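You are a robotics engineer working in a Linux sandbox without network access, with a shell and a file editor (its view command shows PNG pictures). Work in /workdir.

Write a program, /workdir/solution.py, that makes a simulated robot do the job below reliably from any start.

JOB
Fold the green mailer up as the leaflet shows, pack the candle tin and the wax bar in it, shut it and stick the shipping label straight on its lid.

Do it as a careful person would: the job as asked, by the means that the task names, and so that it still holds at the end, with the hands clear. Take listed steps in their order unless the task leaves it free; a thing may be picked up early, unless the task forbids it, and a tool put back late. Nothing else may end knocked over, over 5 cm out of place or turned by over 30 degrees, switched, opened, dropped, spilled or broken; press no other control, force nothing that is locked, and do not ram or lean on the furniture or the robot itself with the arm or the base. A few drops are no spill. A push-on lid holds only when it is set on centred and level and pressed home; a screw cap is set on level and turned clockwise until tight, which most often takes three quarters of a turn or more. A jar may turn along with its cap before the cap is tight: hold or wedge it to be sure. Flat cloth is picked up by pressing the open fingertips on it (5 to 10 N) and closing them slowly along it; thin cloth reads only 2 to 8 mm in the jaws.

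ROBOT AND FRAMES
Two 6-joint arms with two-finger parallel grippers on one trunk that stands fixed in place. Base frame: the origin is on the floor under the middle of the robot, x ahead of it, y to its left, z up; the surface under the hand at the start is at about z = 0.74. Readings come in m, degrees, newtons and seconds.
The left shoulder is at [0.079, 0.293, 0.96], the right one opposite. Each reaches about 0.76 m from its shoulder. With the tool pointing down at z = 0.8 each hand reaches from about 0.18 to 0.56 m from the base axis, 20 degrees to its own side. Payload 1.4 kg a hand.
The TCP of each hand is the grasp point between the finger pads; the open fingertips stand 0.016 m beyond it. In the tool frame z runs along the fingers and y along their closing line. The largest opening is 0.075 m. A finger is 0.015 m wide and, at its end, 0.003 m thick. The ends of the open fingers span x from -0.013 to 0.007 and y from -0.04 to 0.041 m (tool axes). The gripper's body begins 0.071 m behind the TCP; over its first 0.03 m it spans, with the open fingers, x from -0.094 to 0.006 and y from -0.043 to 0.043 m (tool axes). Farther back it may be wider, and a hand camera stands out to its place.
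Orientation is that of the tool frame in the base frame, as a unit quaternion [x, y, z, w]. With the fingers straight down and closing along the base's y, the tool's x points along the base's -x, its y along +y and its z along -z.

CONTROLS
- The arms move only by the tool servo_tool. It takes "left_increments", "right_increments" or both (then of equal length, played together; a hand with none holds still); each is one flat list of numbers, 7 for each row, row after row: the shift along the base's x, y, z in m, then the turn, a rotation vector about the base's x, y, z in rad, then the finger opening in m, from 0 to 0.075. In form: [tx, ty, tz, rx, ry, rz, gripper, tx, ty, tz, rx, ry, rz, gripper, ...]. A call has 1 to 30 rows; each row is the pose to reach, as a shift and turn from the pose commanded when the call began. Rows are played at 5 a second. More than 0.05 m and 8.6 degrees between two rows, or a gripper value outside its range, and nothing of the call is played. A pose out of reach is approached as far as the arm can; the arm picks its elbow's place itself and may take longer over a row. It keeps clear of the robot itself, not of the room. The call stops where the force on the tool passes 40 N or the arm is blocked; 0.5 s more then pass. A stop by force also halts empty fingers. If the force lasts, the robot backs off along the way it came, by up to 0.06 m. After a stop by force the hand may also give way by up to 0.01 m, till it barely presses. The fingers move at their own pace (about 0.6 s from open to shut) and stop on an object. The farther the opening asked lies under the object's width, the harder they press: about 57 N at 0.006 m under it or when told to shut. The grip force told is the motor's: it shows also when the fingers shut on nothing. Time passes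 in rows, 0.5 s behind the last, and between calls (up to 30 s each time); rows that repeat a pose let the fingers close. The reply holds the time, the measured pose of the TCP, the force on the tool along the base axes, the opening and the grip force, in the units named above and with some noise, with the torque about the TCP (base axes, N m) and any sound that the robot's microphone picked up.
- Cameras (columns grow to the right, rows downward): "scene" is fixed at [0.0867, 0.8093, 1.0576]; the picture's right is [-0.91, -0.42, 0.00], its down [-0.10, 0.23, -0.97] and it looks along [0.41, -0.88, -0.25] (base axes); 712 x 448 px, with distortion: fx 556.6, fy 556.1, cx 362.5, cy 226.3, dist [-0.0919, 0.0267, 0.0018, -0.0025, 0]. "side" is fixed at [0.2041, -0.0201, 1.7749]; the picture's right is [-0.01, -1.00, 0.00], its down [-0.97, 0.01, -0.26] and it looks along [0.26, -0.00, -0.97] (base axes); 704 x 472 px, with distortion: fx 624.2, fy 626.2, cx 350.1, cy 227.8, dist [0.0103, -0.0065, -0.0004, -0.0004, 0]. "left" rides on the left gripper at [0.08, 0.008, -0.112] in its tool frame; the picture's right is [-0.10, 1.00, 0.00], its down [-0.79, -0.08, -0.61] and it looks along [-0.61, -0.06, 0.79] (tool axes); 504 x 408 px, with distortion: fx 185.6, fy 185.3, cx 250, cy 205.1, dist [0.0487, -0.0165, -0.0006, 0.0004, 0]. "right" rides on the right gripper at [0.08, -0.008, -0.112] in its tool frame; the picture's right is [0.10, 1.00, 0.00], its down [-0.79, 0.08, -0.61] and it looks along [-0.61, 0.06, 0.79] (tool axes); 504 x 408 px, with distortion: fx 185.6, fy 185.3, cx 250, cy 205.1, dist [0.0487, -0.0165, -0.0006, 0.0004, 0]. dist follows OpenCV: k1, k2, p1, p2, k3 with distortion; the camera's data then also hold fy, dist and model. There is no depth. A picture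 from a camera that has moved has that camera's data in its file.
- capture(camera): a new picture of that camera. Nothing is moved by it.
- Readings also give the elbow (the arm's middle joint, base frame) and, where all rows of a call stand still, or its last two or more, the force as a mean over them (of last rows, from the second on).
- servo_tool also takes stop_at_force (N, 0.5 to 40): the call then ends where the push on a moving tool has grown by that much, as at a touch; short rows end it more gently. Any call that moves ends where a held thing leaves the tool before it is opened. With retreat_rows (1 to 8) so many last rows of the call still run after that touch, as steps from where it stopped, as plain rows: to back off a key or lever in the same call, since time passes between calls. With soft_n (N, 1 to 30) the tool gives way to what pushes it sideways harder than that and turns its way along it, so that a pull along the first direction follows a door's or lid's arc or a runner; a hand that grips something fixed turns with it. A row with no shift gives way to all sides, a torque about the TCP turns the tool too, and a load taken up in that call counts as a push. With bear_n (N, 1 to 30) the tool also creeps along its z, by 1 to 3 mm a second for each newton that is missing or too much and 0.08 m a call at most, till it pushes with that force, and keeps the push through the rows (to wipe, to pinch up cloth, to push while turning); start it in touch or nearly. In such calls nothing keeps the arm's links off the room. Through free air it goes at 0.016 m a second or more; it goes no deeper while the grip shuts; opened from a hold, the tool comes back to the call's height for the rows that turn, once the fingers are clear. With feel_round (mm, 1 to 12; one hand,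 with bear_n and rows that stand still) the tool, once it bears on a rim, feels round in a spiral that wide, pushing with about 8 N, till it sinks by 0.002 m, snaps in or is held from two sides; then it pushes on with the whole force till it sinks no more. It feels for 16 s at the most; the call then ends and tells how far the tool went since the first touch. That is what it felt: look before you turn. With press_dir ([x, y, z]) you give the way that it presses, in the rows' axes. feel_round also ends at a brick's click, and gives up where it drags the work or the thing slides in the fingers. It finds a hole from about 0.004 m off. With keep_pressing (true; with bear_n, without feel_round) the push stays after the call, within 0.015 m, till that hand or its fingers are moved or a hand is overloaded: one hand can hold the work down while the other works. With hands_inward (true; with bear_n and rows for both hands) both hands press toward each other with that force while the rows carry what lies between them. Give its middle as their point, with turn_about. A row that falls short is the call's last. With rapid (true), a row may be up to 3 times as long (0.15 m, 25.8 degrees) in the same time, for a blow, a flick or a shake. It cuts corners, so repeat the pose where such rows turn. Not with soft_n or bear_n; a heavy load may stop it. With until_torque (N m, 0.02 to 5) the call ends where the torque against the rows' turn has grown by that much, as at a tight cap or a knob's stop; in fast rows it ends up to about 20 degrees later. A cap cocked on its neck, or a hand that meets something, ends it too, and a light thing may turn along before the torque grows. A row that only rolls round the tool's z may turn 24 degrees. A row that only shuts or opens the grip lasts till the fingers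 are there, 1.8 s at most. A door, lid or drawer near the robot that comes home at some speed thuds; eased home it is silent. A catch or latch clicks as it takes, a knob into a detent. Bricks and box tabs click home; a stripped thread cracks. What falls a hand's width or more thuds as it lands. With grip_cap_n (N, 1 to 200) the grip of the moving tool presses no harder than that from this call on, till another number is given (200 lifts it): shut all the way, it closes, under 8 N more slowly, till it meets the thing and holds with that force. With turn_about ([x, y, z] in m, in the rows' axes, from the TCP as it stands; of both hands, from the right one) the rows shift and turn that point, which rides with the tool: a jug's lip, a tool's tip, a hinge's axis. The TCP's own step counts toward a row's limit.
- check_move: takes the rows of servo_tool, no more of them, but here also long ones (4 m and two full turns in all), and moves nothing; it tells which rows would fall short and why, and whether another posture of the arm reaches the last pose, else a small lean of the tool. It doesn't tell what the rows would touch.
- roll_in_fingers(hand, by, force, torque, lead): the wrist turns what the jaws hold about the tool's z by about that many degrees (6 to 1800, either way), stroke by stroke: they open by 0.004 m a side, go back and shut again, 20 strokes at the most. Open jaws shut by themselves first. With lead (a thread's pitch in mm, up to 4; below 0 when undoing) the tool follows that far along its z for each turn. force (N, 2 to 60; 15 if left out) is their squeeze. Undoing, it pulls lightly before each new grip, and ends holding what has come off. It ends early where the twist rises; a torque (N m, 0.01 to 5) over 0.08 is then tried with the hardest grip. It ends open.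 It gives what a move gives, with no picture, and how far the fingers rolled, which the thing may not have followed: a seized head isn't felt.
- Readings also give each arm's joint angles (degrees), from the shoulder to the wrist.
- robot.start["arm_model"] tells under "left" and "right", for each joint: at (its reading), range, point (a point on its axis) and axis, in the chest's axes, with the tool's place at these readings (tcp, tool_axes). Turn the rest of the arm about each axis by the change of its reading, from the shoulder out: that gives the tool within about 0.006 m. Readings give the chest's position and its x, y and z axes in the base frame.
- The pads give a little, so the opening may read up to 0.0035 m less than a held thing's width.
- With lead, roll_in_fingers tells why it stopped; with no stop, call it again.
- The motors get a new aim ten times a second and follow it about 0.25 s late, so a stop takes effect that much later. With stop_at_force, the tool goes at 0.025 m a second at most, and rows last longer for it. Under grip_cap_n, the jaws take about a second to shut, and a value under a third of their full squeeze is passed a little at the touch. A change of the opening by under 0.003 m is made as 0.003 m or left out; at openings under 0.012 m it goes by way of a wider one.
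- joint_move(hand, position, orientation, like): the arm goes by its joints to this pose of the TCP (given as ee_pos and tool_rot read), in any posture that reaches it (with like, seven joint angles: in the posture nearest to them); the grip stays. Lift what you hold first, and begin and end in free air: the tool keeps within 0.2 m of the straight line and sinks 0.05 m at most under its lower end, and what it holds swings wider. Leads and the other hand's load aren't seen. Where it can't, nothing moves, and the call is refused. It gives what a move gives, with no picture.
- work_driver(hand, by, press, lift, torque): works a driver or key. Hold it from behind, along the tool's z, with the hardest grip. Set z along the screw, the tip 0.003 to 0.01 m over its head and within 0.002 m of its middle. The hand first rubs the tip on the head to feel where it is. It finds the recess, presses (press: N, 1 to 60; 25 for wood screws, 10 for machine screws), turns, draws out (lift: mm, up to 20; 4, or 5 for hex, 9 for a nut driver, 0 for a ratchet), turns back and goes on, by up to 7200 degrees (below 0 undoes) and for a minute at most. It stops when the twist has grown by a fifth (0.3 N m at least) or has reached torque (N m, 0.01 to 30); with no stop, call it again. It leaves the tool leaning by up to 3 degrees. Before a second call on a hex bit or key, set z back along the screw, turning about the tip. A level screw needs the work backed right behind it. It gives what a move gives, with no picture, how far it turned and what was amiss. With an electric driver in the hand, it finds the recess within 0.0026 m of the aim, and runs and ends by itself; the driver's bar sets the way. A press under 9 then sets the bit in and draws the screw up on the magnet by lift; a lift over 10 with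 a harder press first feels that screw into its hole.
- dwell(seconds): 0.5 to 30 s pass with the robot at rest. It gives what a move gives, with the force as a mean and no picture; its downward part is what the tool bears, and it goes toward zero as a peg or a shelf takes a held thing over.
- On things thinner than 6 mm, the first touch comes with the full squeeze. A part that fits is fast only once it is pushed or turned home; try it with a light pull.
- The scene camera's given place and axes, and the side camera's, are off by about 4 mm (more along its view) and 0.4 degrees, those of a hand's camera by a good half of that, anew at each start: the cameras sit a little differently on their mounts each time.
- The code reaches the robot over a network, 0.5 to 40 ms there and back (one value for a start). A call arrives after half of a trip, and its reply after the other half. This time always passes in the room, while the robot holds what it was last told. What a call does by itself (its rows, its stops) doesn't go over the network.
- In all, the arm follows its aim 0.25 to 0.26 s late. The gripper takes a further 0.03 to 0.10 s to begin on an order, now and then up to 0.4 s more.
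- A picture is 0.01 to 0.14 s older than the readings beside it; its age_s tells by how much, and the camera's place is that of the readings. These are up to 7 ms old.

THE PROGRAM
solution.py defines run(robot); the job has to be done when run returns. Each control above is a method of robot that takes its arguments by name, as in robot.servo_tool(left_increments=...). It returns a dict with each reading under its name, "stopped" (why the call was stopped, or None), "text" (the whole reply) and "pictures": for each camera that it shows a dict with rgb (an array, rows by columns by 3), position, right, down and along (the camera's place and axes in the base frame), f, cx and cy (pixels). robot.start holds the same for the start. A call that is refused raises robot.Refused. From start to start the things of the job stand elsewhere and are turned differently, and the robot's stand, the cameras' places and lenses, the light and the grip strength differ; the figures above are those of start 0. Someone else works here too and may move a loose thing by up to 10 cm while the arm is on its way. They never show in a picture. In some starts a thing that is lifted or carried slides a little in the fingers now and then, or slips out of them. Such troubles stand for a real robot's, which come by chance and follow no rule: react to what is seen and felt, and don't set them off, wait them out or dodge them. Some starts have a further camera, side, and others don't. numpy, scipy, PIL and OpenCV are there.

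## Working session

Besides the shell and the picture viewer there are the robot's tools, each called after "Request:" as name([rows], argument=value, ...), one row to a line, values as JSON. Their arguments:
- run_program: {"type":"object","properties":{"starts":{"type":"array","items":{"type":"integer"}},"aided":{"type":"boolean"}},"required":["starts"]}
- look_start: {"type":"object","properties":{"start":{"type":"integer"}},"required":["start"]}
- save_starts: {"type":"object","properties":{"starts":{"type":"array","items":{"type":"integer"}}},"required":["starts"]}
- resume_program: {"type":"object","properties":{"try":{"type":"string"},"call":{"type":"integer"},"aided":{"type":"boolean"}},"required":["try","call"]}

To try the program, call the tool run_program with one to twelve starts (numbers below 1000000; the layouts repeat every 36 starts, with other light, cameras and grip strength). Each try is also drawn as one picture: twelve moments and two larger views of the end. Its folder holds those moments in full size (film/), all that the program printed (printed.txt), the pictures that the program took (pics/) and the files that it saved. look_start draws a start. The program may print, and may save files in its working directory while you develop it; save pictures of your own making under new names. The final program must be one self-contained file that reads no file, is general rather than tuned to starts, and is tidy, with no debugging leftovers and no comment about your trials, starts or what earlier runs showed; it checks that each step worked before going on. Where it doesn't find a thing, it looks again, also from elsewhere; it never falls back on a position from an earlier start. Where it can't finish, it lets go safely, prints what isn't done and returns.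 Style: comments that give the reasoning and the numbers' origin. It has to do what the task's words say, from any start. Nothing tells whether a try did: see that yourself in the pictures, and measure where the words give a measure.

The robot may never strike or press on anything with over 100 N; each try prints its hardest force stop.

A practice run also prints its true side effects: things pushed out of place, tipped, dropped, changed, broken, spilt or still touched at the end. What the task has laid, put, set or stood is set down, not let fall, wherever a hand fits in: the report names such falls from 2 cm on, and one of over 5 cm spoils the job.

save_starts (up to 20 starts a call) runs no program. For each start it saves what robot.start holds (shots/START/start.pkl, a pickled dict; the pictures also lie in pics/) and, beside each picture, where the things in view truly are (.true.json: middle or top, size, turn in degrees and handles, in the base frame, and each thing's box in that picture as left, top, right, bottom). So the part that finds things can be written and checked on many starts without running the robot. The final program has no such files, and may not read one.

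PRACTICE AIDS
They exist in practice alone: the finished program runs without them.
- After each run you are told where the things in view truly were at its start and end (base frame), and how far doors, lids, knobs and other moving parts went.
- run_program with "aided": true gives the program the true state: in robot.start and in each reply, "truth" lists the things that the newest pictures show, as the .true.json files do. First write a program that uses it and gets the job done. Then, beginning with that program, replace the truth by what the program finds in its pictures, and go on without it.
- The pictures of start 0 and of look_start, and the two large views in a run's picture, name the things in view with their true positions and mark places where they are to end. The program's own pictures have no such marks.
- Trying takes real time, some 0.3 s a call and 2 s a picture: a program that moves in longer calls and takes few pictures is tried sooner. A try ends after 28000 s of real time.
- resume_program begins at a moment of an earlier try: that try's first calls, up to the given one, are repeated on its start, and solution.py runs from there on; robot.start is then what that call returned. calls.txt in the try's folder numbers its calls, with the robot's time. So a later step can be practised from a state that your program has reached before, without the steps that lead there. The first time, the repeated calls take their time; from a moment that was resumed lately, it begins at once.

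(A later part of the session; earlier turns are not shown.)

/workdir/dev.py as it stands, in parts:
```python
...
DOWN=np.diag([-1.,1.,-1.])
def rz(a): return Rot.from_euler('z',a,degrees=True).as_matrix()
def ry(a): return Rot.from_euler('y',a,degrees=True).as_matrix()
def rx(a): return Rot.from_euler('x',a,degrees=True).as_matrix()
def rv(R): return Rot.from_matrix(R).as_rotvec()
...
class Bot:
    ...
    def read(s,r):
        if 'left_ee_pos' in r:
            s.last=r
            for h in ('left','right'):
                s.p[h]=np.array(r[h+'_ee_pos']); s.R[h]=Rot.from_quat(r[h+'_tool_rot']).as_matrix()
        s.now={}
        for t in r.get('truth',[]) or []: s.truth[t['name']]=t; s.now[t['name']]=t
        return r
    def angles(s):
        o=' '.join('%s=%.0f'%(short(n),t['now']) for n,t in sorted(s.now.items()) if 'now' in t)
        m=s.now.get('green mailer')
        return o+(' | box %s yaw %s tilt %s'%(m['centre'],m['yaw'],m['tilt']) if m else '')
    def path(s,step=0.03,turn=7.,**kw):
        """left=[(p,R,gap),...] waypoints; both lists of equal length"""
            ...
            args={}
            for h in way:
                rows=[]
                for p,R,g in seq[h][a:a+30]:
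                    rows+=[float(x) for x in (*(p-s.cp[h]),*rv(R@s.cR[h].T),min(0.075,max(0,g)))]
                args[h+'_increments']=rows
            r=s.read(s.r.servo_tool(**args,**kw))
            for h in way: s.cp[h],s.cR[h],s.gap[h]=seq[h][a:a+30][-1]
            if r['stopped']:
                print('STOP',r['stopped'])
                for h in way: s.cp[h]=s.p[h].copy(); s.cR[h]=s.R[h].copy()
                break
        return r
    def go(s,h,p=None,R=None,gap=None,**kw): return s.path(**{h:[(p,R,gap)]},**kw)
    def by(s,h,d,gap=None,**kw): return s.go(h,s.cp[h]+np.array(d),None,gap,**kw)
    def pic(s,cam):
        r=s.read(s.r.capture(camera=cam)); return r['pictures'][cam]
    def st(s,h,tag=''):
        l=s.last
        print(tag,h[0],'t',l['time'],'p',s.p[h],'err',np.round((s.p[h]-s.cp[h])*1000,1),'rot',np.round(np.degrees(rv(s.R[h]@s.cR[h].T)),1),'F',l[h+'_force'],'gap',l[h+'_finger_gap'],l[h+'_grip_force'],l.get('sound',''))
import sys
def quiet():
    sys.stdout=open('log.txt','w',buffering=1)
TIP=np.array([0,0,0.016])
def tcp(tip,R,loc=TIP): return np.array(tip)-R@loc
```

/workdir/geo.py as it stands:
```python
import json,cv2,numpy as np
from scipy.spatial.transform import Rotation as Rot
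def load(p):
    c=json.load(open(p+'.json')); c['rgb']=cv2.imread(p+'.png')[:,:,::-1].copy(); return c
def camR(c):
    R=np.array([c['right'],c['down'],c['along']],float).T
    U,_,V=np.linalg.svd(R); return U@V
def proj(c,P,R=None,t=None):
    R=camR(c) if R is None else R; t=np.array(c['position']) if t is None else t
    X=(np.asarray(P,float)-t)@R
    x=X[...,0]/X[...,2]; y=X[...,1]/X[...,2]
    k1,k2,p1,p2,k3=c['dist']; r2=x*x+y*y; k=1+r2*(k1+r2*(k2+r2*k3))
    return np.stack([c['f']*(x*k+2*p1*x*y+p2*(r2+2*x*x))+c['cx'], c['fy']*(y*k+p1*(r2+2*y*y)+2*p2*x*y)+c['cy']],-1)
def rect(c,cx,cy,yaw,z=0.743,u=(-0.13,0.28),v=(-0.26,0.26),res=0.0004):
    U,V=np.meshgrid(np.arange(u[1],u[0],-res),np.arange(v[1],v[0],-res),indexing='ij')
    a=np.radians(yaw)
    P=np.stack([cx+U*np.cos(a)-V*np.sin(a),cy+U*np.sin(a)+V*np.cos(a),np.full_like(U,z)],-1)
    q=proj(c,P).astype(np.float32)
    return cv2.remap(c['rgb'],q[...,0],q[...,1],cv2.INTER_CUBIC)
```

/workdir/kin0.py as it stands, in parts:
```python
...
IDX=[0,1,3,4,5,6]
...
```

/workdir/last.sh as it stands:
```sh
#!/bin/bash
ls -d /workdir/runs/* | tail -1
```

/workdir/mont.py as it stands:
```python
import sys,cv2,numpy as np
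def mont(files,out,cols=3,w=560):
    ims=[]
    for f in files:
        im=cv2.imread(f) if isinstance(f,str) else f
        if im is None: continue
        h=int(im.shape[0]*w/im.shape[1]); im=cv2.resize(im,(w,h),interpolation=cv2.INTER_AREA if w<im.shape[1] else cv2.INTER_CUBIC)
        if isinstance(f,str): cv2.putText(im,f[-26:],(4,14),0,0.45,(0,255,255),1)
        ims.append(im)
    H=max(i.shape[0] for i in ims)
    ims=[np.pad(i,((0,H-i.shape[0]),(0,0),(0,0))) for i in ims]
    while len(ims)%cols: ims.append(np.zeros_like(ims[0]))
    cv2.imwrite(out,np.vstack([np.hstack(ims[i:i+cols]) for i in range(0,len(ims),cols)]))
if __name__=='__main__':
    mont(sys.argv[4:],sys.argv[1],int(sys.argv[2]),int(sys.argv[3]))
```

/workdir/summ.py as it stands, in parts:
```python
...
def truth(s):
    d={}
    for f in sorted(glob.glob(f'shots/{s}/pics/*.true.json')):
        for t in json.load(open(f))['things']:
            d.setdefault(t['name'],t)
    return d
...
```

View /workdir/v/a.png

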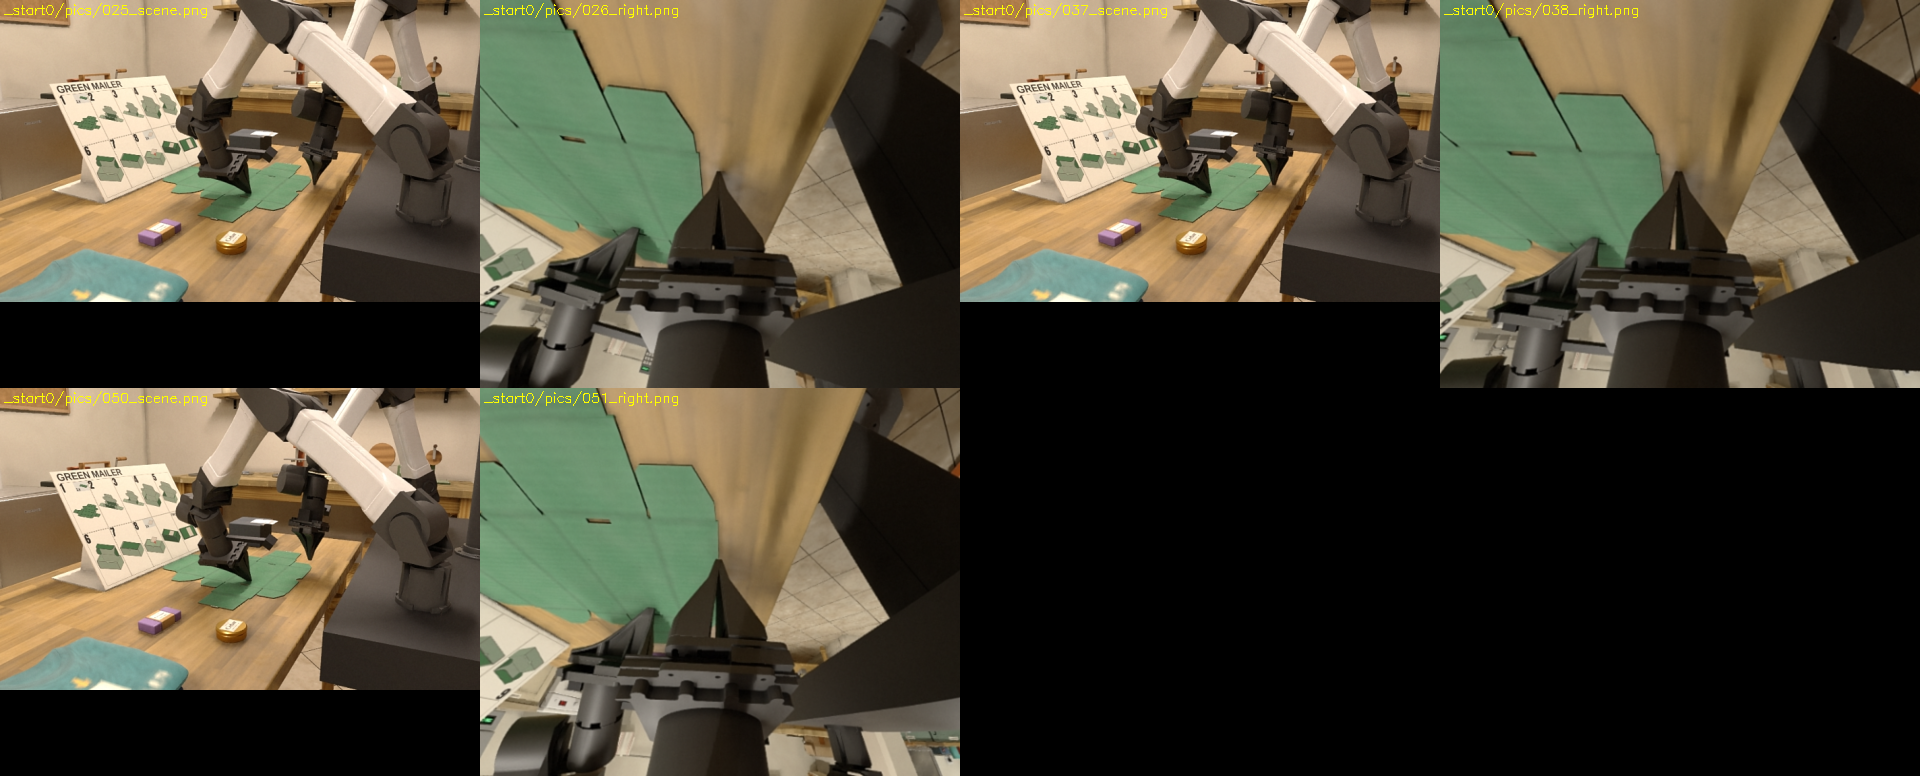

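```bash
cd /workdir; cat >> dev.py <<'E'
def flat_fix(b,h):
    """true minus read position of the tip, from the flat blank"""
    import pnp0
    from geo import camR
    b.read(b.r.dwell(seconds=0.5)); c=b.pic(h); m=b.truth['green mailer']
    R,t,n,e,C,_=pnp0.fit(c,np.array([*m['centre'][:2],m['yaw']+90]))
    dR=R@camR(c).T; p=b.p[h]+b.R[h]@TIP
    d=t+dR@(p-c['position'])-p
    print('fix',h,n,round(e,2),d*1000,np.degrees(rv(dR)))
    return d
def ang(b):
    import re
    return re.sub(r'\w+=-?0 ','',b.angles())
def settle(b,h,p,n=2):
    for i in range(n):
        b.by(h,(p-b.p[h])*0.8)
E
cat > solution.py <<'E'
import sys; sys.path.insert(0,'/workdir')
from dev import *
def run(robot):
    quiet()
    b=Bot(robot)
    C=np.array([0.432,-0.019,0.74])
    RL=rx(-25)@DOWN
    RR=rx(10)@ry(-10)@rz(90)@DOWN
    b.path(left=[(tcp(C+[0.0,0.055,0.05],RL),RL,0.003)],right=[(C+[-0.13,-0.15,0.12],rz(60)@DOWN,0.003)])
    b.go('left',tcp(C+[0.0,0.05,0.012],RL)); b.st('left')
    b.path(left=[(None,)]*8,bear_n=10,keep_pressing=True); b.st('left'); print(b.last['text'][-400:])
    b.go('right',tcp(C+[-0.118,-0.05,0.015],RR),RR); b.st('right')
    d=flat_fix(b,'right')
    settle(b,'right',tcp(C+[-0.118,-0.05,0.010],RR)-d); b.st('right')
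    b.by('right',[0,0,-0.016],stop_at_force=4,step=0.002); b.st('right')
    flat_fix(b,'right')
    for i in range(3):
        b.by('right',[0.006,0,0]); b.st('right'); print(ang(b))
    for i in range(6):
        b.by('right',[0.0005,0,0.001]); b.st('right'); print(ang(b))
    b.pic('scene'); b.pic('right')
    for i in range(6):
        b.by('right',[0.002,0,0.005]); b.st('right'); print(ang(b))
    b.pic('right'); b.pic('scene')
    for i in range(7):
        b.by('right',[0.01,0,0.001]); b.st('right'); print(ang(b))
    b.pic('right'); b.pic('scene'); b.st('left')
    for i in range(5):
        b.by('right',[-0.015,0,0.0]); b.st('right'); print(ang(b))
    b.read(robot.dwell(seconds=10)); print(ang(b))
E
cat > show.sh <<'E'
#!/bin/bash
# show.sh ncols npics : log and montage of the newest run
cd /workdir; R=${3:-$(./last.sh)}; echo $R; cat $R/log.txt | tail -${TAIL:-200}; tail -5 $R/printed.txt; python3 mont.py v/a.png $1 $((1500/$1)) $(ls $R/pics/*.png | tail -$2)
E
chmod +x show.sh
```

```text
(no output)
```

Request:
run_program(starts=[0], aided=true)

```text
start 0: the program ran to its end; ended at 43 s after 45 calls; force stops 0; side effects: sp mailer is still touched; picture: runs/007_start0/film.png
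truly, at the start (base frame, m): green mailer middle [0.432, -0.019, 0.741], turned -91.0 degrees; candle tin middle [0.351, 0.291, 0.75], turned -88.0 degrees; green mailer inside top [0.436, -0.02, 0.743], turned -91.0 degrees; wax bar middle [0.488, 0.309, 0.749], turned -94.0 degrees; shipping label middle [0.538, -0.319, 0.815], turned -87.0 degrees; green mailer right front ear middle [0.354, -0.128, 0.741], turned to -0.0 degrees (shut 90.0, open 0.0); green mailer front wall middle [0.354, -0.018, 0.741], turned to 0.0 degrees (shut 90.0, open 0.0); green mailer left inner wall middle [0.435, 0.174, 0.741], turned to -0.0 degrees (shut 90.0, open 0.0); green mailer left front ear middle [0.358, 0.092, 0.741], turned to -0.0 degrees (shut 90.0, open 0.0); green mailer left wall top middle [0.435, 0.14, 0.741], turned to -0.0 degrees (shut 90.0, open 0.0); green mailer left outer wall middle [0.434, 0.106, 0.741], turned to -0.0 degrees (shut 90.0, open 0.0); green mailer right outer wall middle [0.43, -0.144, 0.741], turned to -0.0 degrees (shut 90.0, open 0.0); green mailer right wall top middle [0.43, -0.179, 0.741], turned to -0.0 degrees (shut 90.0, open 0.0); green mailer right inner wall middle [0.429, -0.213, 0.741], turned to -0.0 degrees (shut 90.0, open 0.0); green mailer left back ear middle [0.51, 0.089, 0.741], turned to 0.0 degrees (shut 90.0, open 0.0); green mailer right back ear middle [0.507, -0.131, 0.741], turned to 0.0 degrees (shut 90.0, open 0.0)
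truly, at the end (base frame, m): green mailer middle [0.436, -0.027, 0.741], turned -90.0 degrees; candle tin middle [0.351, 0.291, 0.75], turned -88.0 degrees; green mailer inside top [0.44, -0.027, 0.743], turned -90.0 degrees; wax bar middle [0.488, 0.309, 0.749], turned -94.0 degrees; shipping label middle [0.538, -0.319, 0.815], turned -87.0 degrees; green mailer left outer wall middle [0.435, 0.098, 0.742], turned to 0.0 degrees (shut 90.0, open 0.0); green mailer front wall middle [0.358, -0.027, 0.741], turned to 0.0 degrees (shut 90.0, open 0.0); green mailer left front ear middle [0.358, 0.083, 0.742], turned to 0.0 degrees (shut 90.0, open 0.0); green mailer right front ear middle [0.36, -0.137, 0.742], turned to 0.0 degrees (shut 90.0, open 0.0); green mailer left back ear middle [0.511, 0.084, 0.742], turned to 0.0 degrees (shut 90.0, open 0.0); green mailer left wall top middle [0.434, 0.133, 0.742], turned to -0.0 degrees (shut 90.0, open 0.0); green mailer back wall middle [0.514, -0.026, 0.742], turned to 0.0 degrees (shut 90.0, open 0.0); green mailer left inner wall middle [0.434, 0.167, 0.742], turned to -0.0 degrees (shut 90.0, open 0.0); green mailer right outer wall middle [0.437, -0.152, 0.742], turned to 0.0 degrees (shut 90.0, open 0.0); green mailer right wall top middle [0.437, -0.187, 0.742], turned to -0.0 degrees (shut 90.0, open 0.0); green mailer left lid wing middle [0.589, 0.079, 0.742], turned to 0.0 degrees (shut 90.0, open 0.0)
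truly, parts that move: green mailer right front ear turns from 90 (shut) to 0 (open) degrees: -0 at the start, -0 to -0 on the way, 0 at the end; green mailer front wall turns from 90 (shut) to 0 (open) degrees: 0 at the start, 0 to 0 on the way, 0 at the end; green mailer left inner wall turns from 90 (shut) to 0 (open) degrees: -0 at the start, -0 to -0 on the way, -0 at the end; green mailer left front ear turns from 90 (shut) to 0 (open) degrees: -0 at the start, -0 to -0 on the way, 0 at the end; green mailer left wall top turns from 90 (shut) to 0 (open) degrees: -0 at the start, -0 to -0 on the way, -0 at the end; green mailer left outer wall turns from 90 (shut) to 0 (open) degrees: -0 at the start, -0 to -0 on the way, 0 at the end; green mailer right outer wall turns from 90 (shut) to 0 (open) degrees: -0 at the start, -0 to -0 on the way, 0 at the end; green mailer right wall top turns from 90 (shut) to 0 (open) degrees: -0 at the start, -0 to -0 on the way, -0 at the end
```

```bash
cd /workdir; ./show.sh 3 6
```

```text
/workdir/runs/007_start0
 l t 3.3 p [0.4297 0.041  0.7682] err [-2.3  3.2  1.7] rot [ 0.8  0.1 -0.5] F [-0.4, 0.2, 1.6] gap 0.002 0.1 
 l t 5.4 p [0.4292 0.0331 0.7581] err [-2.8 -4.7 -8.4] rot [-0.2  0.6 -0.4] F [-3.7, 6.1, 11.3] gap 0.002 0.0 
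right_mean force: [2.68, 2.37, -0.43]
right_torque: [-0.04, 0.0, -0.03]
right_finger_gap: 0.002
right_grip_force: 0.0
right_joint angles: [32.6, 15.3, 0.0, 115.5, 49.8, 90.1, -27.1]
right_elbow: [0.1351, -0.2522, 1.2149]
left joints allow a turn about the tool's z of: [150.0, -90.0]
chest position: [-0.0001, 0.0, 0.9599]
chest axes: [[1.0, 0.0, 0.0001], [0.0, 1.0, -0.0001], [-0.0001, 0.0001, 1.0]]
 r t 6.9 p [ 0.3048 -0.0761  0.7711] err [-6.4 -4.4  0.6] rot [-0.4  1.5 -0.9] F [-0.3, -0.6, 1.8] gap 0.002 0.1 
fix right 98 0.18 [-2.21 -9.19  0.08] [-0.21  0.09 -2.52]
 r t 9.5 p [ 0.31 -0.06  0.77] err [-2.2 -0.3 -1. ] rot [ 0.3  0.5 -0. ] F [-2.1, -2.4, 1.1] gap 0.002 0.0 
STOP stopped in row 6 (right hand): the force on the tool changed by as much as was asked; the commanded pose now lies on the row's line, as far along as the tool got
 r t 11.2 p [ 0.31 -0.06  0.76] err [0. 0. 0.] rot [0. 0. 0.] F [-2.5, -2.2, 1.0] gap 0.002 0.0 
fix right 81 0.13 [-2.23 -9.13  0.47] [-0.07  0.31 -2.44]
 r t 13.0 p [ 0.32 -0.06  0.76] err [-2.  -0.6  0.3] rot [-0.1  0.  -0.4] F [-3.8, -1.8, 1.2] gap 0.002 0.0 
| box [0.433, -0.024, 0.741] yaw -91.0 tilt 0
 r t 14.0 p [ 0.32 -0.06  0.76] err [-7.  -1.3 -0.1] rot [-0.4  1.5 -0.6] F [-5.7, -2.3, 5.3] gap 0.002 0.3 
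| box [0.433, -0.024, 0.741] yaw -90.0 tilt 0
 r t 14.8 p [ 0.32 -0.06  0.76] err [-12.2  -1.4  -0.4] rot [-0.4  2.4 -0.7] F [-8.1, -1.2, 5.0] gap 0.002 0.0 
| box [0.433, -0.024, 0.741] yaw -90.0 tilt 0
 r t 15.5 p [ 0.32 -0.06  0.76] err [-12.7  -1.5  -1.4] rot [-0.3  2.4 -0.7] F [-7.7, -0.7, 5.4] gap 0.002 0.0 
| box [0.433, -0.024, 0.741] yaw -90.0 tilt 0
 r t 16.2 p [ 0.32 -0.06  0.76] err [-12.9  -1.6  -2. ] rot [-0.3  2.6 -0.7] F [-5.6, 0.9, 3.5] gap 0.002 0.0 
| box [0.433, -0.024, 0.741] yaw -90.0 tilt 0
 r t 16.9 p [ 0.32 -0.06  0.76] err [-13.3  -1.5  -2.9] rot [-0.2  2.8 -0.7] F [-5.7, 1.1, 1.4] gap 0.002 0.1 
| box [0.433, -0.025, 0.741] yaw -90.0 tilt 0
 r t 17.6 p [ 0.32 -0.06  0.76] err [-11.8  -1.3  -3.1] rot [-0.1  2.5 -0.4] F [-5.1, -1.2, -1.0] gap 0.0017 0.0 
| box [0.435, -0.026, 0.741] yaw -90.0 tilt 0
 r t 18.4 p [ 0.32 -0.06  0.76] err [-12.1  -1.2  -3.7] rot [-0.2  2.4 -0.4] F [-4.7, -1.3, -0.4] gap 0.0017 0.0 
| box [0.435, -0.026, 0.741] yaw -90.0 tilt 0
 r t 19.1 p [ 0.32 -0.06  0.76] err [-11.4  -1.7  -3.8] rot [-0.3  2.5 -0.4] F [-3.6, 0.6, -0.9] gap 0.0017 0.0 
| box [0.436, -0.026, 0.741] yaw -90.0 tilt 0
 r t 19.9 p [ 0.33 -0.06  0.77] err [-3.7 -1.1 -2.5] rot [-0.3  0.4 -0.2] F [0.1, 0.5, -2.3] gap 0.002 0.0 
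| box [0.436, -0.026, 0.741] yaw -90.0 tilt 0
 r t 20.6 p [ 0.34 -0.06  0.77] err [ 0.   1.9 -2. ] rot [ 0.2 -0.5 -0.2] F [-0.3, 0.5, -2.5] gap 0.002 0.0 
| box [0.436, -0.026, 0.741] yaw -90.0 tilt 0
 r t 21.3 p [ 0.34 -0.06  0.78] err [ 0.5  1.2 -1.8] rot [ 0.2 -0.5 -0.2] F [0.1, 1.0, -3.4] gap 0.002 0.0 
| box [0.436, -0.026, 0.741] yaw -90.0 tilt 0
 r t 22.0 p [ 0.34 -0.06  0.78] err [ 1.1  1.1 -1.7] rot [ 0.3 -0.6 -0.3] F [0.5, 0.9, -3.0] gap 0.002 0.1 
| box [0.436, -0.026, 0.741] yaw -90.0 tilt 0
 r t 22.7 p [ 0.35 -0.06  0.79] err [ 0.7  1.2 -2.1] rot [ 0.2 -0.6 -0.2] F [0.2, 1.2, -2.8] gap 0.002 0.1 
| box [0.436, -0.026, 0.741] yaw -90.0 tilt 0
 r t 23.5 p [ 0.35 -0.06  0.79] err [ 0.2  0.2 -2.1] rot [ 0.1 -0.5 -0.4] F [0.6, 0.3, -1.6] gap 0.002 0.1 
| box [0.436, -0.026, 0.741] yaw -90.0 tilt 0
 r t 24.2 p [ 0.36 -0.06  0.8 ] err [1.9 1.4 1.3] rot [ 0.3 -1.1 -0.4] F [-3.6, -2.6, 0.5] gap 0.002 0.0 
| box [0.436, -0.026, 0.741] yaw -90.0 tilt 0
 r t 24.9 p [ 0.37 -0.06  0.8 ] err [2.5 1.2 1.6] rot [ 0.2 -1.3 -0.4] F [-3.7, -2.0, 0.9] gap 0.002 0.1 
| box [0.436, -0.027, 0.741] yaw -90.0 tilt 0
 r t 25.7 p [ 0.38 -0.06  0.8 ] err [2.1 1.1 1.9] rot [ 0.  -1.4 -0.5] F [-4.2, -2.6, 1.0] gap 0.002 0.1 
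| box [0.436, -0.027, 0.741] yaw -90.0 tilt 0
 r t 26.4 p [ 0.39 -0.06  0.8 ] err [ 2.8 -0.2  1.6] rot [-0.1 -1.6 -0.6] F [-4.2, -2.9, 0.4] gap 0.002 0.0 
| box [0.436, -0.027, 0.741] yaw -90.0 tilt 0
 r t 27.1 p [ 0.4  -0.06  0.8 ] err [2.9 0.7 1.6] rot [-0.1 -1.6 -0.6] F [-3.4, -1.6, 1.0] gap 0.002 0.0 
| box [0.436, -0.027, 0.741] yaw -90.0 tilt 0
 r t 27.8 p [ 0.41 -0.06  0.8 ] err [2.7 1.  3.2] rot [-0.1 -1.6 -0.6] F [-3.5, -2.9, 0.1] gap 0.002 0.0 
| box [0.436, -0.027, 0.741] yaw -90.0 tilt 0
 r t 28.5 p [ 0.42 -0.06  0.8 ] err [3.3 0.1 1.9] rot [-0.1 -1.6 -0.6] F [-3.2, -2.3, 0.6] gap 0.002 0.1 
| box [0.436, -0.027, 0.741] yaw -90.0 tilt 0
 l t 28.5 p [0.43 0.03 0.76] err [-1.1 -7.9 -8.5] rot [-1.   0.5 -0.2] F [0.0, 4.1, 11.1] gap 0.002 0.1 
 r t 29.3 p [ 0.4  -0.07  0.8 ] err [-0.3 -2.6 -2.5] rot [-1.  -0.2  0.5] F [2.9, 1.6, -1.7] gap 0.002 0.0 
| box [0.436, -0.027, 0.741] yaw -90.0 tilt 0
 r t 30.1 p [ 0.39 -0.06  0.8 ] err [-0.4 -1.8 -1.2] rot [-0.8 -0.1  0.5] F [4.1, 3.2, -1.4] gap 0.002 0.0 
| box [0.436, -0.027, 0.741] yaw -90.0 tilt 0
 r t 30.9 p [ 0.37 -0.06  0.8 ] err [-0.1 -2.  -1.5] rot [-0.7  0.1  0.6] F [4.0, 2.6, -0.3] gap 0.002 0.0 
| box [0.436, -0.027, 0.741] yaw -90.0 tilt 0
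 r t 31.6 p [ 0.36 -0.06  0.8 ] err [-0.5 -0.8 -0.2] rot [-0.5  0.2  0.7] F [3.6, 2.4, -1.3] gap 0.002 0.2 
| box [0.436, -0.027, 0.741] yaw -90.0 tilt 0
 r t 32.3 p [ 0.34 -0.06  0.8 ] err [-1.7 -1.7 -0.2] rot [-0.6  0.3  0.8] F [2.3, 2.9, -1.5] gap 0.002 0.0 
| box [0.436, -0.027, 0.741] yaw -90.0 tilt 0
| box [0.436, -0.027, 0.741] yaw -90.0 tilt 0
```

```bash
cd /workdir; sed -i 's/^np.set_printoptions.*//' pnp0.py; R=$(./last.sh); python3 - <<E
import cv2,glob
from mont import mont
fs=sorted(glob.glob('$R/pics/*_right.png'))[1:]
sc=sorted(glob.glob('$R/pics/*_scene.png'))[1:]
mont([cv2.imread(f)[120:260,170:320] for f in fs[:4]]+[cv2.imread(f)[200:340,380:530] for f in sc[:2]],'v/a.png',3,480)
E
```

```text
(no output)
```

View /workdir/v/a.png

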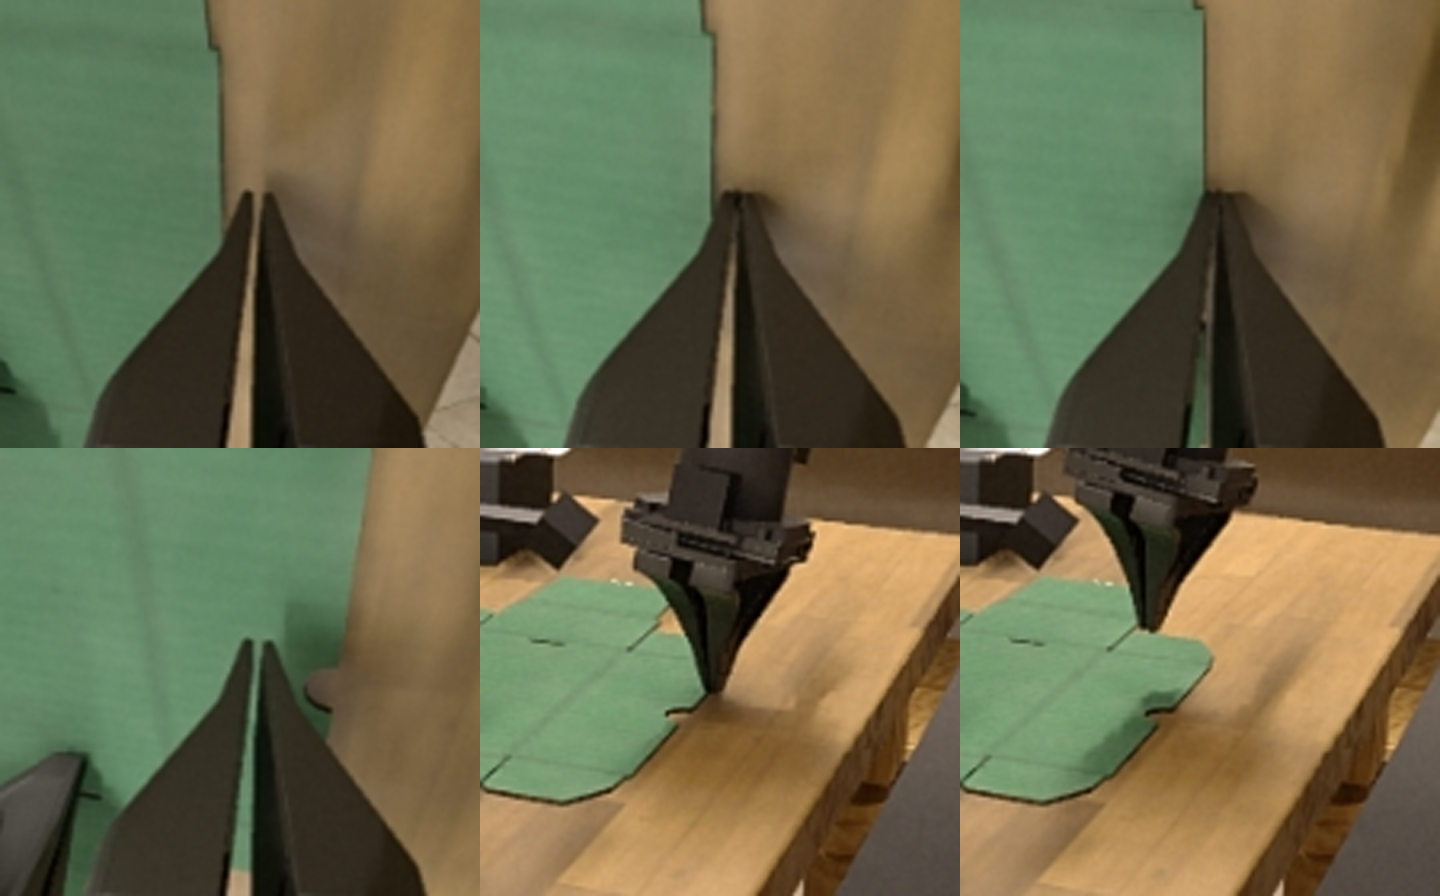

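```bash
cd /workdir; python3 - <<'E'
import re
s=open('dev.py').read()
s=s.replace("""            if r['stopped']:
                print('STOP',r['stopped'])""","""            if not r['stopped'] and not kw.get('bear_n'):
                pickle.dump(({h:(s.cp[h].copy(),s.cR[h].copy()) for h in way},{k:v for k,v in r.items() if k not in('truth','text')}),open('moves.pkl','ab'))
            if kw.get('bear_n'):
                for h in way: s.cp[h]=s.p[h].copy()
            if r['stopped']:
                print('STOP',r['stopped'][:70])""")
s=s.replace("'%s=%.0f'","'%s=%.1f'").replace("r'\\w+=-?0 '","r'\\w+=-?0\\.[01] '")
s=s.replace("l.get('sound',''))","l.get('sound',''),ang(s))")
s=s.replace("'t',l['time'],'p',s.p[h],'err'","l['time'],np.round(s.p[h]*1000,1),'e'").replace("'gap',l[h+'_finger_gap'],l[h+'_grip_force']","'g',round(l[h+'_finger_gap']*1000,1),l[h+'_grip_force']")
s=s.replace("(' | box %s yaw %s tilt %s'%(m['centre'],m['yaw'],m['tilt'])","(' |%.0f %.0f %.0f y%.0f t%.0f'%(*np.array(m['centre'])*1000,m['yaw'],m['tilt'])")
open('dev.py','w').write(s)
E
cat > solution.py <<'E'
import sys; sys.path.insert(0,'/workdir')
from dev import *
def run(robot):
    quiet()
    b=Bot(robot)
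    pickle.dump(robot.start['arm_model'],open('am.pkl','wb'))
    C=np.array([0.432,-0.019,0.74])
    RL=rx(-10)@DOWN
    RR=ry(-30)@rz(90)@DOWN
    G=0.03
    b.path(left=[(tcp(C+[0.02,0.06,0.05],RL),RL,0.003)],right=[(C+[-0.13,-0.15,0.12],rz(60)@DOWN,G)])
    b.go('left',tcp(C+[0.02,0.06,0.012],RL)); b.st('left')
    b.by('left',[0,0,-0.016],stop_at_force=4,step=0.002); b.st('left')
    for i in range(3): b.by('left',[0,0,-0.0015]); b.st('left')
    loc=np.array([0,G/2,0.016]); 
    if (RR@loc)[0]>(RR@TIP)[0]: loc[1]*=-1
    b.go('right',tcp(C+[-0.118,-0.05,0.015],RR,loc),RR); b.st('right')
    d=flat_fix(b,'right')
    settle(b,'right',tcp(C+[-0.117,-0.04,0.010],RR,loc)-d); b.st('right')
    b.by('right',[0,0,-0.016],stop_at_force=4,step=0.002); b.st('right')
    flat_fix(b,'right')
    for i in range(4):
        b.by('right',[0.006,0,0]); b.st('right')
    b.pic('right');b.pic('scene')
    for i in range(8):
        b.by('right',[0.0005,0,0.001]); b.st('right')
    b.pic('right');b.pic('scene')
    for i in range(6):
        b.by('right',[0.002,0,0.004]); b.st('right')
    b.pic('right'); b.pic('scene')
    for i in range(4):
        b.by('right',[0.01,0,0.004]); b.st('right')
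    b.pic('right'); b.pic('scene'); b.st('left')
    for i in range(4):
        b.by('right',[-0.015,0,-0.004]); b.st('right')
    b.read(robot.dwell(seconds=10)); print(ang(b))
E
```

```text
(no output)
```

Request:
run_program(starts=[0], aided=true)

```text
start 0: the program ran to its end; ended at 44 s after 49 calls; force stops 0; side effects: sp mailer is still touched; picture: runs/008_start0/film.png
truly, at the start (base frame, m): green mailer middle [0.432, -0.019, 0.741], turned -91.0 degrees; candle tin middle [0.351, 0.291, 0.75], turned -88.0 degrees; green mailer inside top [0.436, -0.02, 0.743], turned -91.0 degrees; wax bar middle [0.488, 0.309, 0.749], turned -94.0 degrees; shipping label middle [0.538, -0.319, 0.815], turned -87.0 degrees; green mailer right front ear middle [0.354, -0.128, 0.741], turned to -0.0 degrees (shut 90.0, open 0.0); green mailer front wall middle [0.354, -0.018, 0.741], turned to 0.0 degrees (shut 90.0, open 0.0); green mailer left inner wall middle [0.435, 0.174, 0.741], turned to -0.0 degrees (shut 90.0, open 0.0); green mailer left front ear middle [0.358, 0.092, 0.741], turned to -0.0 degrees (shut 90.0, open 0.0); green mailer left wall top middle [0.435, 0.14, 0.741], turned to -0.0 degrees (shut 90.0, open 0.0); green mailer left outer wall middle [0.434, 0.106, 0.741], turned to -0.0 degrees (shut 90.0, open 0.0); green mailer right outer wall middle [0.43, -0.144, 0.741], turned to -0.0 degrees (shut 90.0, open 0.0); green mailer right wall top middle [0.43, -0.179, 0.741], turned to -0.0 degrees (shut 90.0, open 0.0); green mailer right inner wall middle [0.429, -0.213, 0.741], turned to -0.0 degrees (shut 90.0, open 0.0); green mailer left back ear middle [0.51, 0.089, 0.741], turned to 0.0 degrees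 (shut 90.0, open 0.0); green mailer right back ear middle [0.507, -0.131, 0.741], turned to 0.0 degrees (shut 90.0, open 0.0)
truly, at the end (base frame, m): green mailer middle [0.448, -0.022, 0.741], turned -87.0 degrees; candle tin middle [0.351, 0.291, 0.75], turned -88.0 degrees; green mailer inside top [0.452, -0.021, 0.743], turned -87.0 degrees; wax bar middle [0.488, 0.309, 0.749], turned -94.0 degrees; shipping label middle [0.538, -0.319, 0.815], turned -87.0 degrees; green mailer left outer wall middle [0.44, 0.103, 0.741], turned to 0.0 degrees (shut 90.0, open 0.0); green mailer front wall middle [0.37, -0.026, 0.741], turned to -0.0 degrees (shut 90.0, open 0.0); green mailer left back ear middle [0.517, 0.093, 0.742], turned to 0.0 degrees (shut 90.0, open 0.0); green mailer left wall top middle [0.438, 0.138, 0.741], turned to 0.0 degrees (shut 90.0, open 0.0); green mailer left front ear middle [0.365, 0.084, 0.742], turned to 0.0 degrees (shut 90.0, open 0.0); green mailer right front ear middle [0.378, -0.136, 0.742], turned to 0.0 degrees (shut 90.0, open 0.0); green mailer back wall middle [0.526, -0.017, 0.742], turned to 0.0 degrees (shut 90.0, open 0.0); green mailer left inner wall middle [0.436, 0.172, 0.741], turned to -0.0 degrees (shut 90.0, open 0.0); green mailer left lid wing middle [0.595, 0.092, 0.742], turned to 0.0 degrees (shut 90.0, open 0.0); green mailer right outer wall middle [0.455, -0.146, 0.741], turned to -0.0 degrees (shut 90.0, open 0.0); green mailer lid middle [0.602, -0.012, 0.742], turned to 0.0 degrees (shut 90.0, open 0.0)
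truly, parts that move: green mailer right front ear turns from 90 (shut) to 0 (open) degrees: -0 at the start, -0 to -0 on the way, 0 at the end; green mailer front wall turns from 90 (shut) to 0 (open) degrees: 0 at the start, 0 to 0 on the way, -0 at the end; green mailer left inner wall turns from 90 (shut) to 0 (open) degrees: -0 at the start, -0 to -0 on the way, -0 at the end; green mailer left front ear turns from 90 (shut) to 0 (open) degrees: -0 at the start, -0 to -0 on the way, 0 at the end; green mailer left wall top turns from 90 (shut) to 0 (open) degrees: -0 at the start, -0 to -0 on the way, 0 at the end; green mailer left outer wall turns from 90 (shut) to 0 (open) degrees: -0 at the start, -0 to -0 on the way, 0 at the end; green mailer right outer wall turns from 90 (shut) to 0 (open) degrees: -0 at the start, -0 to -0 on the way, -0 at the end; green mailer right wall top turns from 90 (shut) to 0 (open) degrees: -0 at the start, -0 to -0 on the way, 0 at the end
```

```bash
cd /workdir; ./show.sh 4 8
```

```text
/workdir/runs/008_start0
 l 3.3 [449.3  46.8 771. ] e [-2.7  3.   3.2] rot [ 0.9 -0.1 -0.7] F [-0.6, 0.4, 1.6] g 2.0 0.1  |432 -19 741 y-91 t0
STOP stopped in row 6 (left hand): the force on the tool changed by as much
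 l 5.0 [451.1  46.3 761.1] e [0. 0. 0.] rot [0. 0. 0.] F [5.2, -2.4, -0.9] g 2.0 0.0  |432 -19 741 y-91 t0
 l 5.7 [453.6  45.2 762.1] e [ 2.5 -1.1  2.5] rot [-0.4 -0.3  0. ] F [-4.8, 3.2, 2.0] g 2.0 0.1  |432 -19 741 y-91 t0
 l 6.4 [453.1  45.4 760.7] e [ 2.  -0.9  2.6] rot [-0.2 -0.2  0. ] F [-3.5, 2.2, 1.0] g 2.0 0.0  |432 -19 741 y-91 t0
 l 7.1 [452.3  45.1 759.9] e [ 1.2 -1.2  3.3] rot [-0.2 -0.1  0. ] F [-2.8, 2.7, 2.5] g 2.0 0.2  |432 -19 741 y-91 t0
 r 9.1 [311.7 -72.2 776.5] e [-7.3 -3.2  0.1] rot [-0.3  2.1 -1.2] F [-0.7, -1.4, 1.1] g 30.0 0.0  |432 -19 741 y-91 t0
fix right 156 0.13 [-3.916  -8.6036  1.1973] [ 0.0735 -0.3274 -2.3061]
 r 11.6 [324.2 -49.7 769.8] e [-0.6  1.5  0.5] rot [ 0.6  0.6 -0.5] F [-0.8, -4.5, 1.1] g 30.0 0.1  |432 -19 741 y-91 t0
STOP stopped in row 5 (right hand): the force on the tool changed by as muc
 r 13.2 [323.6 -52.6 765.7] e [0. 0. 0.] rot [0. 0. 0.] F [-0.3, 2.3, 1.9] g 30.0 0.0  |432 -19 741 y-91 t0
fix right 149 0.1 [-3.786  -9.4962  0.7483] [-0.0089 -0.3477 -2.162 ]
 r 14.9 [328.  -53.  766.1] e [-1.6 -0.4  0.4] rot [ 0.5 -0.3 -0.5] F [-2.4, -2.4, 1.5] g 30.0 0.0  |433 -20 742 y-91 t0
 r 15.7 [332.  -54.8 765.4] e [-3.6 -2.2 -0.3] rot [ 0.1  0.2 -0.5] F [-3.5, -1.5, 3.2] g 30.2 0.6  |435 -21 741 y-89 t0
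 r 16.4 [337.2 -54.9 765.5] e [-4.4 -2.3 -0.2] rot [-0.1  0.3 -0.4] F [-4.3, -2.8, 3.2] g 30.2 0.9  |440 -22 741 y-88 t0
 r 17.1 [343.4 -54.8 765.2] e [-4.2 -2.2 -0.5] rot [-0.2  0.3 -0.5] F [-4.7, -1.4, 2.4] g 30.2 0.2  |445 -23 741 y-86 t0
 r 17.9 [344.5 -54.8 765.5] e [-3.6 -2.2 -1.2] rot [-0.2  0.3 -0.5] F [-4.2, -2.6, 1.7] g 30.2 0.5  |446 -22 742 y-86 t0
 r 18.6 [344.9 -54.4 766. ] e [-3.7 -1.8 -1.7] rot [ 0.   0.4 -0.4] F [-3.3, -1.5, 0.2] g 30.2 0.4  |446 -22 741 y-86 t0
 r 19.3 [345.6 -54.5 766.3] e [-3.5 -1.9 -2.4] rot [ 0.   0.4 -0.4] F [-2.5, -0.5, -1.3] g 30.2 1.3  |447 -22 741 y-86 t0
 r 20.1 [345.9 -54.4 766.5] e [-3.7 -1.8 -3.2] rot [ 0.   0.4 -0.4] F [-3.3, -1.1, -1.1] g 30.2 0.8  |447 -22 741 y-86 t0
 r 20.8 [346.7 -54.8 766.8] e [-3.4 -2.2 -3.9] rot [-0.1  0.5 -0.4] F [-1.8, -0.7, -2.9] g 30.2 0.3  |448 -22 741 y-87 t0
 r 21.5 [346.8 -54.8 767. ] e [-3.8 -2.2 -4.7] rot [-0.1  0.5 -0.4] F [-1.3, 0.0, -2.6] g 30.2 0.3  |448 -22 742 y-87 t0
 r 22.2 [348.2 -54.6 769. ] e [-2.9 -2.  -3.7] rot [-0.   0.4 -0.3] F [0.0, 1.0, -2.6] g 30.0 0.1  |448 -22 742 y-87 t0
 r 22.9 [349.1 -53.4 770.6] e [-2.5 -0.8 -3.1] rot [ 0.1  0.3 -0.2] F [-0.3, 0.6, -2.3] g 30.0 0.0  |448 -22 742 y-87 t0
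 r 23.7 [353.  -51.8 775. ] e [-0.6  0.8 -2.7] rot [ 0.7 -0.3 -0.4] F [-0.7, -0.6, -3.0] g 30.0 0.1  |448 -22 742 y-87 t0
 r 24.4 [354.2 -51.8 778.2] e [-1.4  0.8 -3.5] rot [ 0.7 -0.2 -0.3] F [-0.8, 0.5, -3.0] g 30.0 0.1  |448 -22 742 y-87 t0
 r 25.1 [356.8 -52.2 782.6] e [-0.8  0.4 -3.1] rot [ 0.6 -0.3 -0.4] F [0.5, 0.3, -3.1] g 30.0 0.0  |448 -22 742 y-87 t0
 r 25.9 [358.5 -51.6 787. ] e [-1.1  1.  -2.7] rot [ 0.6 -0.3 -0.4] F [-0.2, 0.0, -3.1] g 30.0 0.0  |448 -22 742 y-87 t0
 r 26.6 [360.6 -51.7 791.9] e [-1.   0.9 -1.8] rot [ 0.7 -0.4 -0.3] F [-0.7, 0.1, -2.5] g 30.0 0.0  |448 -22 742 y-87 t0
 r 27.3 [363.4 -51.9 795.2] e [-0.2  0.7 -2.5] rot [ 0.4 -0.5 -0.3] F [-0.3, 0.4, -3.7] g 30.0 0.0  |448 -22 742 y-87 t0
 r 28.1 [374.8 -51.9 801.3] e [ 1.2  0.7 -0.4] rot [ 0.7 -1.  -0.6] F [-0.8, -1.4, -0.2] g 30.0 0.1  |448 -22 742 y-87 t0
 r 28.8 [384.5 -51.8 807.1] e [0.9 0.8 1.4] rot [ 0.8 -1.1 -0.6] F [-1.7, -2.8, 0.3] g 30.0 0.0  |448 -22 742 y-87 t0
 r 29.5 [394.9 -52.2 811.5] e [1.3 0.4 1.8] rot [ 0.8 -1.1 -0.6] F [-2.3, -2.4, 1.4] g 30.0 0.0  |448 -22 742 y-87 t0
 r 30.2 [406.  -51.7 816.6] e [2.4 0.9 2.9] rot [ 0.8 -1.2 -0.6] F [-1.4, -2.9, 0.8] g 30.0 0.0  |448 -22 742 y-87 t0
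 l 30.2 [454.1  44.6 760.4] e [ 3.  -1.7  3.8] rot [-0.4 -0.5 -0.1] F [0.9, -0.4, 1.4] g 2.0 0.1  |448 -22 742 y-87 t0
 r 31.0 [387.  -55.9 808.7] e [-1.6 -3.3 -1. ] rot [-0.7  0.4  0.4] F [3.0, 3.2, -1.9] g 30.0 0.1  |448 -22 742 y-87 t0
 r 31.7 [371.2 -54.2 803.7] e [-2.4 -1.6 -2. ] rot [-0.3  0.9  0.7] F [2.9, 3.3, -2.7] g 30.0 0.1  |448 -22 742 y-87 t0
 r 32.4 [356.4 -53.2 799.9] e [-2.2 -0.6 -1.8] rot [-0.3  0.9  0.7] F [1.8, 2.1, -1.4] g 30.0 0.0  |448 -22 742 y-87 t0
 r 33.2 [341.  -53.7 795.4] e [-2.6 -1.1 -2.3] rot [-0.4  1.   0.7] F [1.9, 3.2, -2.3] g 30.0 0.1  |448 -22 742 y-87 t0
|448 -22 741 y-87 t0
```

```bash
cd /workdir; cat > solution.py <<'E'
import sys; sys.path.insert(0,'/workdir')
from dev import *
def extra(r): print({k:v for k,v in r.items() if not k.startswith(('left','right','chest','truth','pictures','text','time'))})
def run(robot):
    quiet()
    b=Bot(robot)
    pickle.dump(robot.start['arm_model'],open('am.pkl','wb'))
    h='right'
    for P,R in (([0.38,-0.33,0.74],DOWN),([0.38,-0.33,0.74],rx(25)@DOWN),([0.32,-0.2,0.74],ry(-30)@rz(90)@DOWN)):
        P=np.array(P)
        b.go(h,tcp(P+[0,0,0.1],R),R,0.003)
        b.go(h,tcp(P+[0,0,0.012],R)); b.st(h)
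        for i in range(12):
            b.by(h,[0,0,-0.002]); b.st(h)
            if b.last[h+'_force'][2]>12: break
        for d in ([0.008,0,0],[-0.016,0,0],[0.008,0.008,0],[0,-0.016,0],[0,0.008,0]):
            b.by(h,d); b.st(h)
        for i in range(5):
            b.by(h,[0,0,0.002]); b.st(h)
        b.by(h,[0,0,0.01]); b.st(h)
        r=b.path(right=[(None,)]*8,bear_n=2); b.st(h,'bear2'); extra(r)
        b.by(h,[0,0,0]); b.st(h,'after')
        r=b.by(h,[0.02,0,0],bear_n=2,step=0.002); b.st(h,'slide')
        b.by(h,[0,0,0]); b.st(h,'after')
        b.by(h,[0,0,0.03]); b.st(h,'up')
E
cat > ident.py <<'E'
import pickle,sys,numpy as np
from kin0 import fk,IDX
from geo import Rot
np.set_printoptions(precision=2,suppress=True,linewidth=170)
import matplotlib
E
python3 -c "import matplotlib" 
```

```text
Traceback (most recent call last):
  File "<string>", line 1, in <module>
    import matplotlib
ModuleNotFoundError: No module named 'matplotlib'
```

Request:
run_program(starts=[0])

```text
start 0: the program ran to its end; ended at 73 s after 79 calls; force stops 1, the hardest at 52 N; side effects: none; picture: runs/009_start0/film.png
truly, at the start (base frame, m): green mailer middle [0.432, -0.019, 0.741], turned -91.0 degrees; candle tin middle [0.351, 0.291, 0.75], turned -88.0 degrees; green mailer inside top [0.436, -0.02, 0.743], turned -91.0 degrees; wax bar middle [0.488, 0.309, 0.749], turned -94.0 degrees; shipping label middle [0.538, -0.319, 0.815], turned -87.0 degrees; green mailer right front ear middle [0.354, -0.128, 0.741], turned to -0.0 degrees (shut 90.0, open 0.0); green mailer front wall middle [0.354, -0.018, 0.741], turned to 0.0 degrees (shut 90.0, open 0.0); green mailer left inner wall middle [0.435, 0.174, 0.741], turned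 to -0.0 degrees (shut 90.0, open 0.0); green mailer left front ear middle [0.358, 0.092, 0.741], turned to -0.0 degrees (shut 90.0, open 0.0); green mailer left wall top middle [0.435, 0.14, 0.741], turned to -0.0 degrees (shut 90.0, open 0.0); green mailer left outer wall middle [0.434, 0.106, 0.741], turned to -0.0 degrees (shut 90.0, open 0.0); green mailer right outer wall middle [0.43, -0.144, 0.741], turned to -0.0 degrees (shut 90.0, open 0.0); green mailer right wall top middle [0.43, -0.179, 0.741], turned to -0.0 degrees (shut 90.0, open 0.0); green mailer right inner wall middle [0.429, -0.213, 0.741], turned to -0.0 degrees (shut 90.0, open 0.0); green mailer left back ear middle [0.51, 0.089, 0.741], turned to 0.0 degrees (shut 90.0, open 0.0); green mailer right back ear middle [0.507, -0.131, 0.741], turned to 0.0 degrees (shut 90.0, open 0.0)
truly, at the end (base frame, m): green mailer middle [0.432, -0.019, 0.741], turned -91.0 degrees; candle tin middle [0.351, 0.291, 0.75], turned -88.0 degrees; green mailer inside top [0.436, -0.02, 0.743], turned -91.0 degrees; wax bar middle [0.488, 0.309, 0.749], turned -94.0 degrees; shipping label middle [0.538, -0.319, 0.815], turned -87.0 degrees; green mailer right front ear middle [0.354, -0.128, 0.741], turned to -0.0 degrees (shut 90.0, open 0.0); green mailer right inner wall middle [0.429, -0.213, 0.741], turned to -0.0 degrees (shut 90.0, open 0.0); green mailer right wall top middle [0.43, -0.179, 0.741], turned to -0.0 degrees (shut 90.0, open 0.0); green mailer right outer wall middle [0.43, -0.144, 0.741], turned to -0.0 degrees (shut 90.0, open 0.0); green mailer front wall middle [0.354, -0.018, 0.741], turned to 0.0 degrees (shut 90.0, open 0.0); green mailer right back ear middle [0.507, -0.131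, 0.741], turned to 0.0 degrees (shut 90.0, open 0.0); green mailer left inner wall middle [0.435, 0.174, 0.741], turned to -0.0 degrees (shut 90.0, open 0.0); green mailer left front ear middle [0.358, 0.092, 0.741], turned to -0.0 degrees (shut 90.0, open 0.0); green mailer left wall top middle [0.435, 0.14, 0.741], turned to -0.0 degrees (shut 90.0, open 0.0); green mailer left outer wall middle [0.434, 0.106, 0.741], turned to -0.0 degrees (shut 90.0, open 0.0); green mailer back wall middle [0.51, -0.021, 0.741], turned to -0.0 degrees (shut 90.0, open 0.0)
truly, parts that move: green mailer right front ear turns from 90 (shut) to 0 (open) degrees: -0 at the start, -0 to -0 on the way, -0 at the end; green mailer front wall turns from 90 (shut) to 0 (open) degrees: 0 at the start, 0 to 0 on the way, 0 at the end; green mailer left inner wall turns from 90 (shut) to 0 (open) degrees: -0 at the start, -0 to -0 on the way, -0 at the end; green mailer left front ear turns from 90 (shut) to 0 (open) degrees: -0 at the start, -0 to -0 on the way, -0 at the end; green mailer left wall top turns from 90 (shut) to 0 (open) degrees: -0 at the start, -0 to -0 on the way, -0 at the end; green mailer left outer wall turns from 90 (shut) to 0 (open) degrees: -0 at the start, -0 to -0 on the way, -0 at the end; green mailer right outer wall turns from 90 (shut) to 0 (open) degrees: -0 at the start, -0 to -0 on the way, -0 at the end; green mailer right wall top turns from 90 (shut) to 0 (open) degrees: -0 at the start, -0 to -0 on the way, -0 at the end
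```

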